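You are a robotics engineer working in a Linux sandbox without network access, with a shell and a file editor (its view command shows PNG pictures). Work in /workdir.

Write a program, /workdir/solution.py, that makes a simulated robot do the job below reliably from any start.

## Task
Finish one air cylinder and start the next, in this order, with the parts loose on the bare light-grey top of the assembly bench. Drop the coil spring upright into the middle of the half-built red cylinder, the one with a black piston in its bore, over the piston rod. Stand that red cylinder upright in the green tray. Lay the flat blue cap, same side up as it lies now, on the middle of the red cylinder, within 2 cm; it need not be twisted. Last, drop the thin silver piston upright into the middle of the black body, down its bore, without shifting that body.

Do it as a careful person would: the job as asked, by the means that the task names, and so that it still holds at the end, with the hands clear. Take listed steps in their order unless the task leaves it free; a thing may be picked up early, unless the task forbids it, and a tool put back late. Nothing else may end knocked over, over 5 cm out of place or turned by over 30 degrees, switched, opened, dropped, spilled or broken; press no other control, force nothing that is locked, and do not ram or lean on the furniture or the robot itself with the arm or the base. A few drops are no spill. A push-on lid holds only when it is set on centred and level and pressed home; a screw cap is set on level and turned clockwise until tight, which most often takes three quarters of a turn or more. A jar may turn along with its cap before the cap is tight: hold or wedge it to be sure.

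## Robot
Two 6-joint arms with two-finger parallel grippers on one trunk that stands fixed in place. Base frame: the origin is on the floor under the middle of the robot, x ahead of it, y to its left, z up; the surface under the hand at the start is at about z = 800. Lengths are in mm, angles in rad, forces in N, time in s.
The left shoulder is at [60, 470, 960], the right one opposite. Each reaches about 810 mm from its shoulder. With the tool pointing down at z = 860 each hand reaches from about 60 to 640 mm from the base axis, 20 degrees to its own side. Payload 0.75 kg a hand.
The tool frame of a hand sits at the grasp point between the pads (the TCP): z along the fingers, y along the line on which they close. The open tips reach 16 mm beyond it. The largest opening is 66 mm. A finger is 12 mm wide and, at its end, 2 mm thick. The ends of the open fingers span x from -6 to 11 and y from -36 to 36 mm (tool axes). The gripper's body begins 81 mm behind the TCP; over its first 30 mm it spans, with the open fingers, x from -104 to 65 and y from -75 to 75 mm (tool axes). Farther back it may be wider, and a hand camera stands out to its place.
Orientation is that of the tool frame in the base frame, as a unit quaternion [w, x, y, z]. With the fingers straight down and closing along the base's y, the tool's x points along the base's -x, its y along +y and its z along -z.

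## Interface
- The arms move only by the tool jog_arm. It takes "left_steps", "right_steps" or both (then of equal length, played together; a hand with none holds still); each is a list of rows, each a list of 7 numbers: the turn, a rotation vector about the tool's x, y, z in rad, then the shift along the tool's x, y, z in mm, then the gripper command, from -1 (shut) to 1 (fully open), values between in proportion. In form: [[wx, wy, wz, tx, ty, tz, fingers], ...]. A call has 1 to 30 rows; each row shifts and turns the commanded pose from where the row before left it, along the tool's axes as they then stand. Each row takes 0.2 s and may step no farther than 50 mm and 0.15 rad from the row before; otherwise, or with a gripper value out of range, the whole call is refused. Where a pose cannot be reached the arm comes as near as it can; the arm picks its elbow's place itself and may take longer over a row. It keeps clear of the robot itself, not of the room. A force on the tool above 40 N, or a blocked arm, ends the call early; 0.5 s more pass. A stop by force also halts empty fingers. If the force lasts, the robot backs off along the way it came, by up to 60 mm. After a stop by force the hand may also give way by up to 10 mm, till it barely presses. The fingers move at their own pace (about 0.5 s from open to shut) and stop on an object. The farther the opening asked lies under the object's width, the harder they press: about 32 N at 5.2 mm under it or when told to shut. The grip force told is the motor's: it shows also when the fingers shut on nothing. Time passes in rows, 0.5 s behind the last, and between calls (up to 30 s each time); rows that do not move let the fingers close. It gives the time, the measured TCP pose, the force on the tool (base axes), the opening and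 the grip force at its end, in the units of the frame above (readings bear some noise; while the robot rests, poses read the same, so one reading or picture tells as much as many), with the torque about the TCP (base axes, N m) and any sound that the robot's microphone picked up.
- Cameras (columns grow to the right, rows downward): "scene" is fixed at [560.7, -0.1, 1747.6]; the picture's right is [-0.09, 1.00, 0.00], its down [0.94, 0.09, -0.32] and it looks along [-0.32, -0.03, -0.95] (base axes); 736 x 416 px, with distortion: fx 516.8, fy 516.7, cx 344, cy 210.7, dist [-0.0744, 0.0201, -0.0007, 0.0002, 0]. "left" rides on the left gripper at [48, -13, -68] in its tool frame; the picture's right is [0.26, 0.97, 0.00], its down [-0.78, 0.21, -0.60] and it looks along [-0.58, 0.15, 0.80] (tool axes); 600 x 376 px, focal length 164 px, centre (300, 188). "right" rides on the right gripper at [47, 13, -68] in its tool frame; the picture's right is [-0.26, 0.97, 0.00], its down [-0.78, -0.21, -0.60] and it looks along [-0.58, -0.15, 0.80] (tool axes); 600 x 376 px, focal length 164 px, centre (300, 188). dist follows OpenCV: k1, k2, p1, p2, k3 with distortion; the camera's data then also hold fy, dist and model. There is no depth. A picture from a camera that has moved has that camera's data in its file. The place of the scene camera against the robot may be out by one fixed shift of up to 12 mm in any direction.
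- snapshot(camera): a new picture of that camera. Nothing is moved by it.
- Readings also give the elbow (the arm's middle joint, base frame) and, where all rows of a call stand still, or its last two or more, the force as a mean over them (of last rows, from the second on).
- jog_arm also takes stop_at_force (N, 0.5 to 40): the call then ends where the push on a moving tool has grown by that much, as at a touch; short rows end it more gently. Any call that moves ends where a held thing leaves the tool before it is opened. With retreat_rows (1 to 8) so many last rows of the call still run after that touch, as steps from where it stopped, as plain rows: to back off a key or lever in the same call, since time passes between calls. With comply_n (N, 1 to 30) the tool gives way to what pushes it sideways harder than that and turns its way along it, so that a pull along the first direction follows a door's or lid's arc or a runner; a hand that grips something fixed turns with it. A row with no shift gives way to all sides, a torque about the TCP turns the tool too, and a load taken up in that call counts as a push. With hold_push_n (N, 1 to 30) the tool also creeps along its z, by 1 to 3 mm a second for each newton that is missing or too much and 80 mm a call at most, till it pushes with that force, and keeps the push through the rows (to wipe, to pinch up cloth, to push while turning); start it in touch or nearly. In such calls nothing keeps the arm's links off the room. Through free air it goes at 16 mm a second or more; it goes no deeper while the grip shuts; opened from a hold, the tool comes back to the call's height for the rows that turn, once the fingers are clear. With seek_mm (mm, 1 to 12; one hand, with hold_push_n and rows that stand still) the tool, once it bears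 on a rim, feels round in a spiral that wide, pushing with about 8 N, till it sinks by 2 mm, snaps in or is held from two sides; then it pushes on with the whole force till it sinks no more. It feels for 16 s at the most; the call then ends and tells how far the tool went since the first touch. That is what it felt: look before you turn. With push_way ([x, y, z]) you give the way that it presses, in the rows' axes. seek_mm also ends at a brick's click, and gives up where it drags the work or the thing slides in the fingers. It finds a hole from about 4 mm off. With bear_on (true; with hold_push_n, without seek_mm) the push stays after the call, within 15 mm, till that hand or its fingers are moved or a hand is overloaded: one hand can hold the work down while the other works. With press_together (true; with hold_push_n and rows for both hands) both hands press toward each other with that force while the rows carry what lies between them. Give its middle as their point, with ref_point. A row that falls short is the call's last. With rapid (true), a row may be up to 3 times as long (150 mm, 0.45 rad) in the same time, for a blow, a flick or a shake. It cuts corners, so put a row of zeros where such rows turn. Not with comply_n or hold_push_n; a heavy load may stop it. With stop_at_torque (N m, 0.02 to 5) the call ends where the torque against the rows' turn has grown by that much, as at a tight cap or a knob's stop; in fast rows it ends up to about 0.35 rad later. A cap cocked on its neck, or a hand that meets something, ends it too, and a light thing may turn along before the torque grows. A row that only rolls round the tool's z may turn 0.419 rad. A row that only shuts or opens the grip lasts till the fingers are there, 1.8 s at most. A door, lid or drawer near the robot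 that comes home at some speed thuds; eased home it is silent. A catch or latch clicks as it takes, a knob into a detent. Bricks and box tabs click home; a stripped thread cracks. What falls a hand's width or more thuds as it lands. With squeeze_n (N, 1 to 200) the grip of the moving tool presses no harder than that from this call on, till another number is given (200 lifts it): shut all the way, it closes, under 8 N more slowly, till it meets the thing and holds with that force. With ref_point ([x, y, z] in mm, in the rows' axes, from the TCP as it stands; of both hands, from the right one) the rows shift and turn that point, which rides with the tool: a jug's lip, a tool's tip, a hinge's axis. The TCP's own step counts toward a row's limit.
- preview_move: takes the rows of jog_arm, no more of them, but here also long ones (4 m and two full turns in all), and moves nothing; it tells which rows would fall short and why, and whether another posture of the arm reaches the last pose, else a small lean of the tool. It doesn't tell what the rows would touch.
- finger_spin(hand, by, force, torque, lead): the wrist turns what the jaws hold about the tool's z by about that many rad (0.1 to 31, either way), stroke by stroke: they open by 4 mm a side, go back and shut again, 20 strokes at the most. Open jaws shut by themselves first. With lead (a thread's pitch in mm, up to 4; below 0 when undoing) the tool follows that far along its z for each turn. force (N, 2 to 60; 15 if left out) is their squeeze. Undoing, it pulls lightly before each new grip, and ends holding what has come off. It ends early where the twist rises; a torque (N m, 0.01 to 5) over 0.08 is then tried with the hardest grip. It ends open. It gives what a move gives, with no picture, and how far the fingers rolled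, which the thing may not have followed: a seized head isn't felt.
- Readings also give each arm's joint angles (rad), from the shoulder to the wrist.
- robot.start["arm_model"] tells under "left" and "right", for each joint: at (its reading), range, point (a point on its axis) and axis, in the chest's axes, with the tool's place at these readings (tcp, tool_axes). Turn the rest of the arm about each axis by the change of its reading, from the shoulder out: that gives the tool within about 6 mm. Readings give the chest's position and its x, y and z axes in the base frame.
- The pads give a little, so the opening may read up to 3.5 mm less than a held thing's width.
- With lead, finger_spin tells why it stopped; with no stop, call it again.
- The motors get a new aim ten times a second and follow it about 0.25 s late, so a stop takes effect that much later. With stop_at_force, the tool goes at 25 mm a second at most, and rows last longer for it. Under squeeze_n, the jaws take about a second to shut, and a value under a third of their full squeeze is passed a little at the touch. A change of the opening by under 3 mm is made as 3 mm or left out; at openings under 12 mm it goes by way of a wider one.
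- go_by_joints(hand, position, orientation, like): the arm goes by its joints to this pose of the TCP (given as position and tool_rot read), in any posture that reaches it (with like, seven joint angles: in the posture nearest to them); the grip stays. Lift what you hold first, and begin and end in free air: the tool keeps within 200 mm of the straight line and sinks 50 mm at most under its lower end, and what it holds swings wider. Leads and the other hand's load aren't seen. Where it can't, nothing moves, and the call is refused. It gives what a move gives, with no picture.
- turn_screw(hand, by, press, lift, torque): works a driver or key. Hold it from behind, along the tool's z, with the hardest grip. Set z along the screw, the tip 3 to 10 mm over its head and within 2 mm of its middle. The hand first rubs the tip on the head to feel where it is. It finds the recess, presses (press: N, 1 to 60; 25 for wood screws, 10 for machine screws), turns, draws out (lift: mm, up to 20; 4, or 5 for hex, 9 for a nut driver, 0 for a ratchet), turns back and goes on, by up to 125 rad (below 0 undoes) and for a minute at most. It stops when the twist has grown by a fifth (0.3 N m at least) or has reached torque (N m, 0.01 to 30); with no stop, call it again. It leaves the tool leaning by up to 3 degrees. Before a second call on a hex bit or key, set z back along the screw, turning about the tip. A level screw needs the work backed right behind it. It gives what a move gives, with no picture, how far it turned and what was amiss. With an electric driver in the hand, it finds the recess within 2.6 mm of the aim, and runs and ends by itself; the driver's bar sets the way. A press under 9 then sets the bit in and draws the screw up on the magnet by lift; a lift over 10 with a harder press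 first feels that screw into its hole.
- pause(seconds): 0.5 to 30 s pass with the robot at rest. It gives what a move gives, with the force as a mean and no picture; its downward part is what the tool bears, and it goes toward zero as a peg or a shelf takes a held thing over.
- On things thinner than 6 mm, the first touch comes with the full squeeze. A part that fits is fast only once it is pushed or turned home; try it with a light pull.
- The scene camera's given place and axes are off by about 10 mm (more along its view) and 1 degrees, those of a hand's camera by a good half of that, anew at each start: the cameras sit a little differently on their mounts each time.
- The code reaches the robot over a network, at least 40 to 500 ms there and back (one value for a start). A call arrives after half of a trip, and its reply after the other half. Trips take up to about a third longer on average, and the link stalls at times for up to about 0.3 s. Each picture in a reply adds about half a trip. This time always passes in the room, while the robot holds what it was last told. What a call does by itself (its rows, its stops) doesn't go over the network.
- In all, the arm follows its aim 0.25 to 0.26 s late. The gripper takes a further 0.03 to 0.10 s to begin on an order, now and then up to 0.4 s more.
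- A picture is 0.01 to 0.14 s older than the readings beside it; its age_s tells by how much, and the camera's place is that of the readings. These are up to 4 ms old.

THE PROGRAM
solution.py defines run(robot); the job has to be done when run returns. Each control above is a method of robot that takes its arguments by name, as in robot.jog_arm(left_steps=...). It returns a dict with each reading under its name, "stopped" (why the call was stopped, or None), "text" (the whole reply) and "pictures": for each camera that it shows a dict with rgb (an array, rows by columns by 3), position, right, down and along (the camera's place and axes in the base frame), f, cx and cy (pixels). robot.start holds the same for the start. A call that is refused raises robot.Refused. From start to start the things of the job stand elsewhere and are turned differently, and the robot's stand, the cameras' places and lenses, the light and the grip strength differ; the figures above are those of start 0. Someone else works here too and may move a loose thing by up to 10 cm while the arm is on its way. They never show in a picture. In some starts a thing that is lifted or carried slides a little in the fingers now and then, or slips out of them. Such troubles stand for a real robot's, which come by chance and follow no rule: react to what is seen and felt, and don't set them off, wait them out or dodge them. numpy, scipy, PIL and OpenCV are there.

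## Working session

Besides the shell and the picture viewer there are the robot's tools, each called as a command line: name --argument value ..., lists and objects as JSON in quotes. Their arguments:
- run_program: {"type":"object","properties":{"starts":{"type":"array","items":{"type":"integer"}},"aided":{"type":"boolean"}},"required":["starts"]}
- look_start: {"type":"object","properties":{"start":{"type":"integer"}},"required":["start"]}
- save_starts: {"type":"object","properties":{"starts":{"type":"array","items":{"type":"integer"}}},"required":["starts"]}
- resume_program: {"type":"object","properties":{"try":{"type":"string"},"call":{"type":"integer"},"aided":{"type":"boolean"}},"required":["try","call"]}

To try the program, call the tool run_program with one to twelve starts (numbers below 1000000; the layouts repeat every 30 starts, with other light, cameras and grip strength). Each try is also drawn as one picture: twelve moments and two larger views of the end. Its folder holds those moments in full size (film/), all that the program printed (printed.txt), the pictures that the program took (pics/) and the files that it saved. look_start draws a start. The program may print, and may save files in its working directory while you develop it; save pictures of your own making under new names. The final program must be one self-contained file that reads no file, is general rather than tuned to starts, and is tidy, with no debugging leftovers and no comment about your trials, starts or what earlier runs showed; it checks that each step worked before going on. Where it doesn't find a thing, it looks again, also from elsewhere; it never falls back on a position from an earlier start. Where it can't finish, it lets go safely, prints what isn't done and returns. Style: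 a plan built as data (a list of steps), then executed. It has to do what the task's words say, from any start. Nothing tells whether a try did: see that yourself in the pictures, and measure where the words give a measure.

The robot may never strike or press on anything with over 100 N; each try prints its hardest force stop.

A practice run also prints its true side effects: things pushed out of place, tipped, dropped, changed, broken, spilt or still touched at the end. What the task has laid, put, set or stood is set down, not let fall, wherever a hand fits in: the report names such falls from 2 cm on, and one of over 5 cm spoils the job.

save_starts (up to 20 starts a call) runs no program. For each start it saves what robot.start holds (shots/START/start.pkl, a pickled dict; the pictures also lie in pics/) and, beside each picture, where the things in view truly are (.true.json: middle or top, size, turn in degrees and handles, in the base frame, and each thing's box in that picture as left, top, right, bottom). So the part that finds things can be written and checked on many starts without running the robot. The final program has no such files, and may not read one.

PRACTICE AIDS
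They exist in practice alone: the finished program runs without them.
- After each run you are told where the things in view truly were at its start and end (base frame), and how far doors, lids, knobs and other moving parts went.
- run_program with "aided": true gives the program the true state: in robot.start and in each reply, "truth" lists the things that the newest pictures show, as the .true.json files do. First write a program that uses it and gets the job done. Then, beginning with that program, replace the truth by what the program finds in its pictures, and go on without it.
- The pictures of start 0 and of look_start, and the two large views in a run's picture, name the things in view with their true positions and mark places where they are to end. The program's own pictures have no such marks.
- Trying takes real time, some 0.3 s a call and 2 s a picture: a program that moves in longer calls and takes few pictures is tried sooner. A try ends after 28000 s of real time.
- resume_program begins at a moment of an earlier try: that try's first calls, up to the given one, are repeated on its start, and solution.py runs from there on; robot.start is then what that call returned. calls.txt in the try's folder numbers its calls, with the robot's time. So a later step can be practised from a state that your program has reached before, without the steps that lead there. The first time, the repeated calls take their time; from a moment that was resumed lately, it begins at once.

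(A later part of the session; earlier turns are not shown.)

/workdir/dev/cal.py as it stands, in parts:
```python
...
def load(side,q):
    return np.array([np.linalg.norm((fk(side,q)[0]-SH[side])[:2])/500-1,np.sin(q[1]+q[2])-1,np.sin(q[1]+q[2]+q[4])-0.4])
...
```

View /workdir/runs/031_start138/film.png

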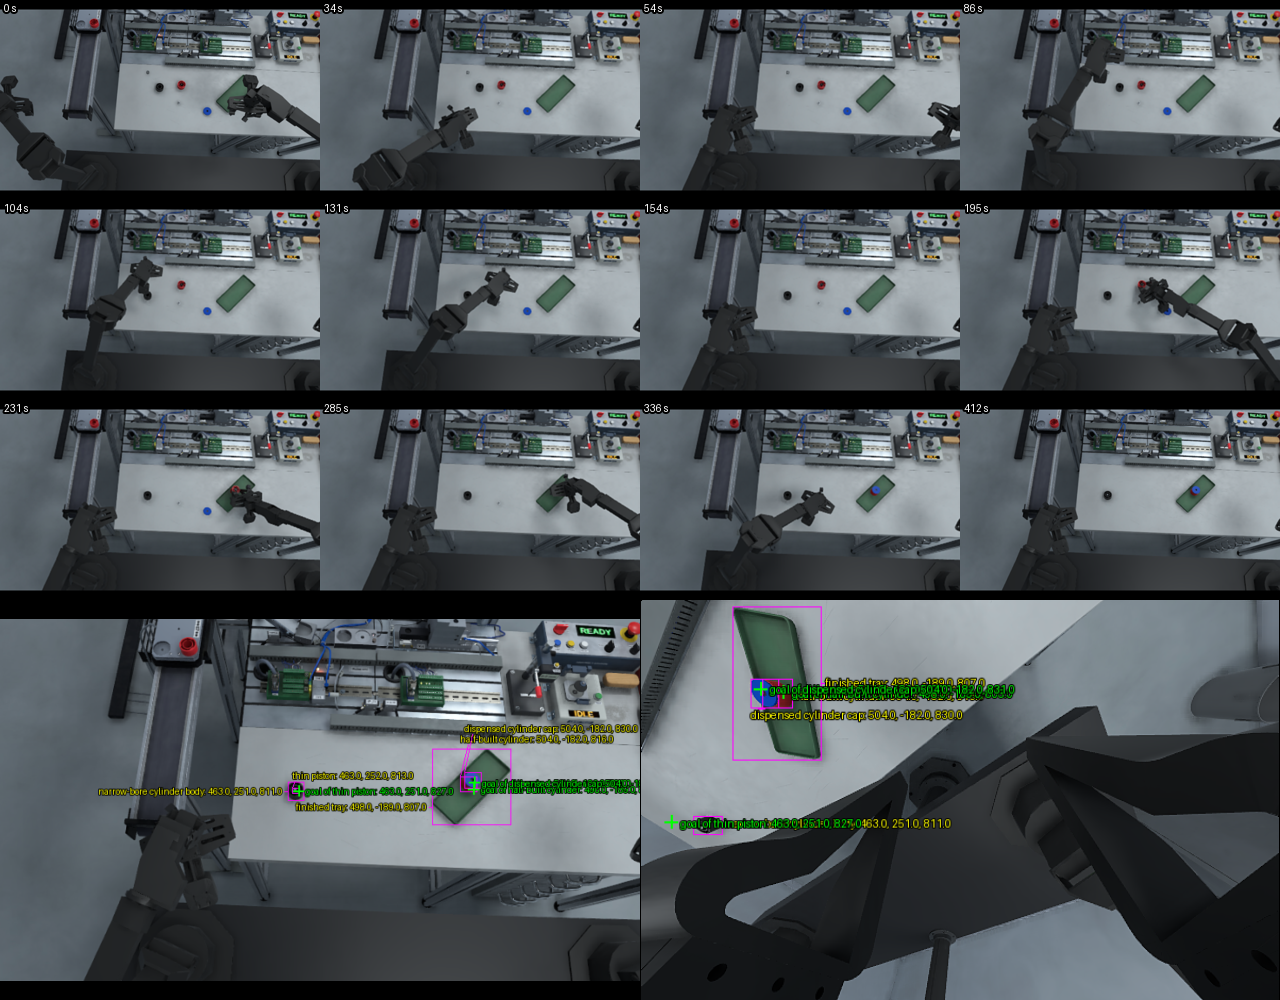

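View /workdir/dev/spring_check.png

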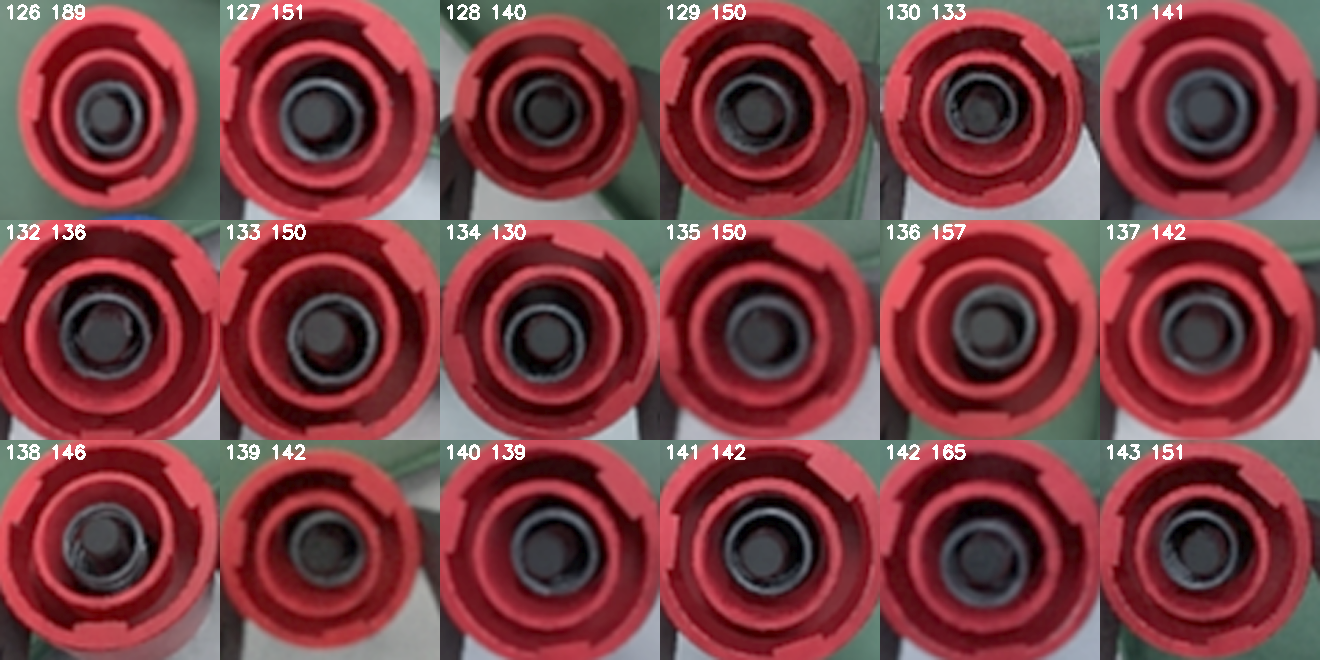

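```bash
cd /workdir/runs/031_start138; sed -n 34,50p calls.txt | cut -c1-160; ls pics | grep png | sed -n 13,19p; python - <<'EOF'
import glob, json, cv2, numpy as np
fs = [f for f in sorted(glob.glob("pics/*_left.png")) if 33 <= int(f[5:8]) <= 50]
for f in fs:
    print(f, {k: v for k, v in json.load(open(f[:-3] + "json")).items() if k in ("position", "along")})
top = np.hstack([cv2.resize(cv2.imread(f), (480, 300)) for f in fs[:3]])
bot = np.hstack([cv2.resize(cv2.imread(f"film/{n}")[40:290, 150:550], (480, 300)) for n in ("03_86s.png", "04_104s.png", "06_154s.png")])
cv2.imwrite("/workdir/dev/black_138.png", np.vstack([top, bot]))
EOF
md5sum /workdir/solution.py /workdir/runs/031_start143/solution.py
```

```text
34 82.5 s jog_arm
35 86.0 s jog_arm
36 89.1 s jog_arm
37 89.4 s snapshot
38 91.8 s jog_arm
39 92.8 s go_by_joints
40 94.7 s jog_arm
41 95.0 s snapshot
42 96.5 s jog_arm
43 97.6 s jog_arm
44 98.6 s jog_arm
45 99.7 s jog_arm
46 100.7 s jog_arm
47 101.1 s snapshot
48 102.6 s jog_arm
49 103.7 s jog_arm
50 104.7 s jog_arm
041_right.png
048_left.png
053_left.png
060_left.png
076_left.png
088_left.png
095_left.png
pics/048_left.png {'position': [556.1, 257.9, 948.5], 'along': [-0.2617, -0.0374, -0.9644]}
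638e6112136303c6f62330ea2a6daab4  /workdir/solution.py
638e6112136303c6f62330ea2a6daab4  /workdir/runs/031_start143/solution.pyTraceback (most recent call last):
  File "<stdin>", line 7, in <module>
    return _nx.concatenate(arrs, 0, dtype=dtype, casting=casting)
           ~~~~~~~~~~~~~~~^^^^^^^^^^^^^^^^^^^^^^^^^^^^^^^^^^^^^^^
ValueError: all the input array dimensions except for the concatenation axis must match exactly, but along dimension 1, the array at index 0 has size 480 and the array at index 1 has size 1440
```

View /workdir/dev/black_138.png

```text
The path /workdir/dev/black_138.png does not exist. Please provide a valid path.
```

```bash
cd /workdir/runs/031_start138; python - <<'EOF'
import json, cv2, numpy as np
fs = [f"pics/{n}_left.png" for n in ("048", "053", "060")]
for f in fs:
    print(f, {k: v for k, v in json.load(open(f[:-3] + "json")).items() if k in ("position", "along")})
top = np.hstack([cv2.resize(cv2.imread(f), (480, 300)) for f in fs])
bot = np.hstack([cv2.resize(cv2.imread(f"film/{n}")[40:290, 150:550], (480, 300)) for n in ("03_86s.png", "04_104s.png", "06_154s.png")])
cv2.imwrite("/workdir/dev/black_138.png", np.vstack([top, bot]))
EOF
```

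```text
pics/048_left.png {'position': [556.1, 257.9, 948.5], 'along': [-0.2617, -0.0374, -0.9644]}
pics/053_left.png {'position': [599.7, 256.3, 921.3], 'along': [-0.2668, -0.0428, -0.9628]}
pics/060_left.png {'position': [601.0, 255.2, 912.9], 'along': [-0.2666, -0.0365, -0.9632]}
```

View /workdir/dev/black_138.png

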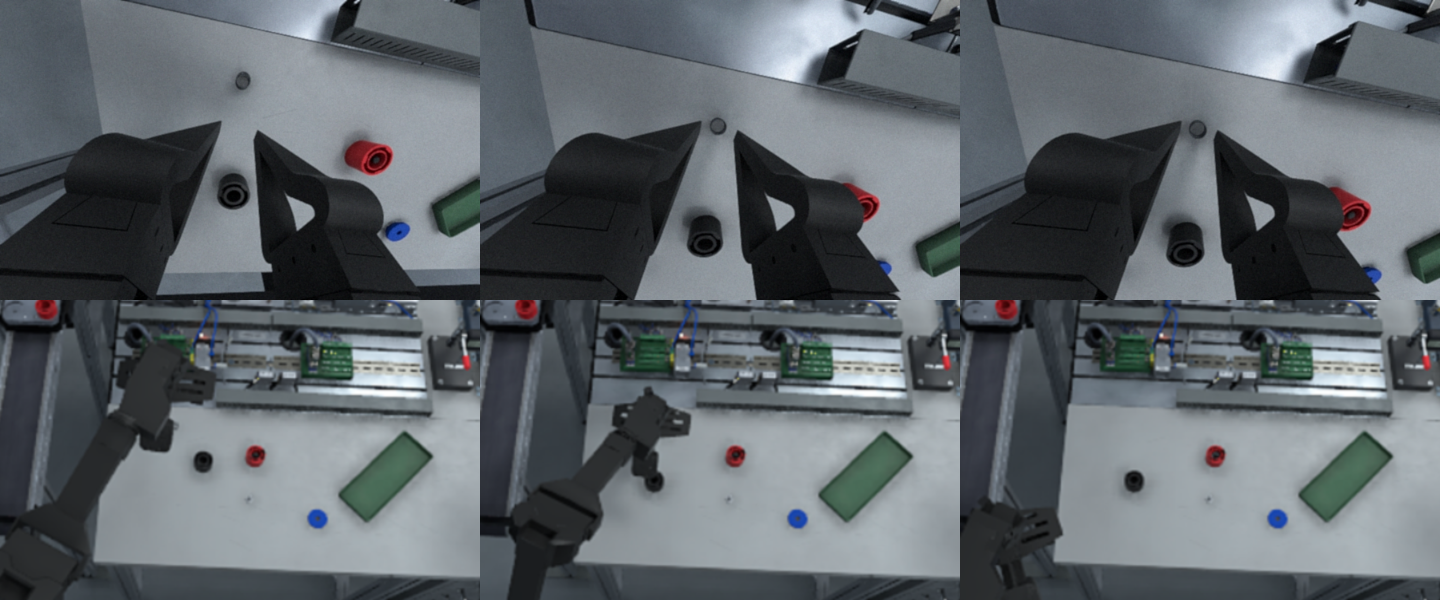

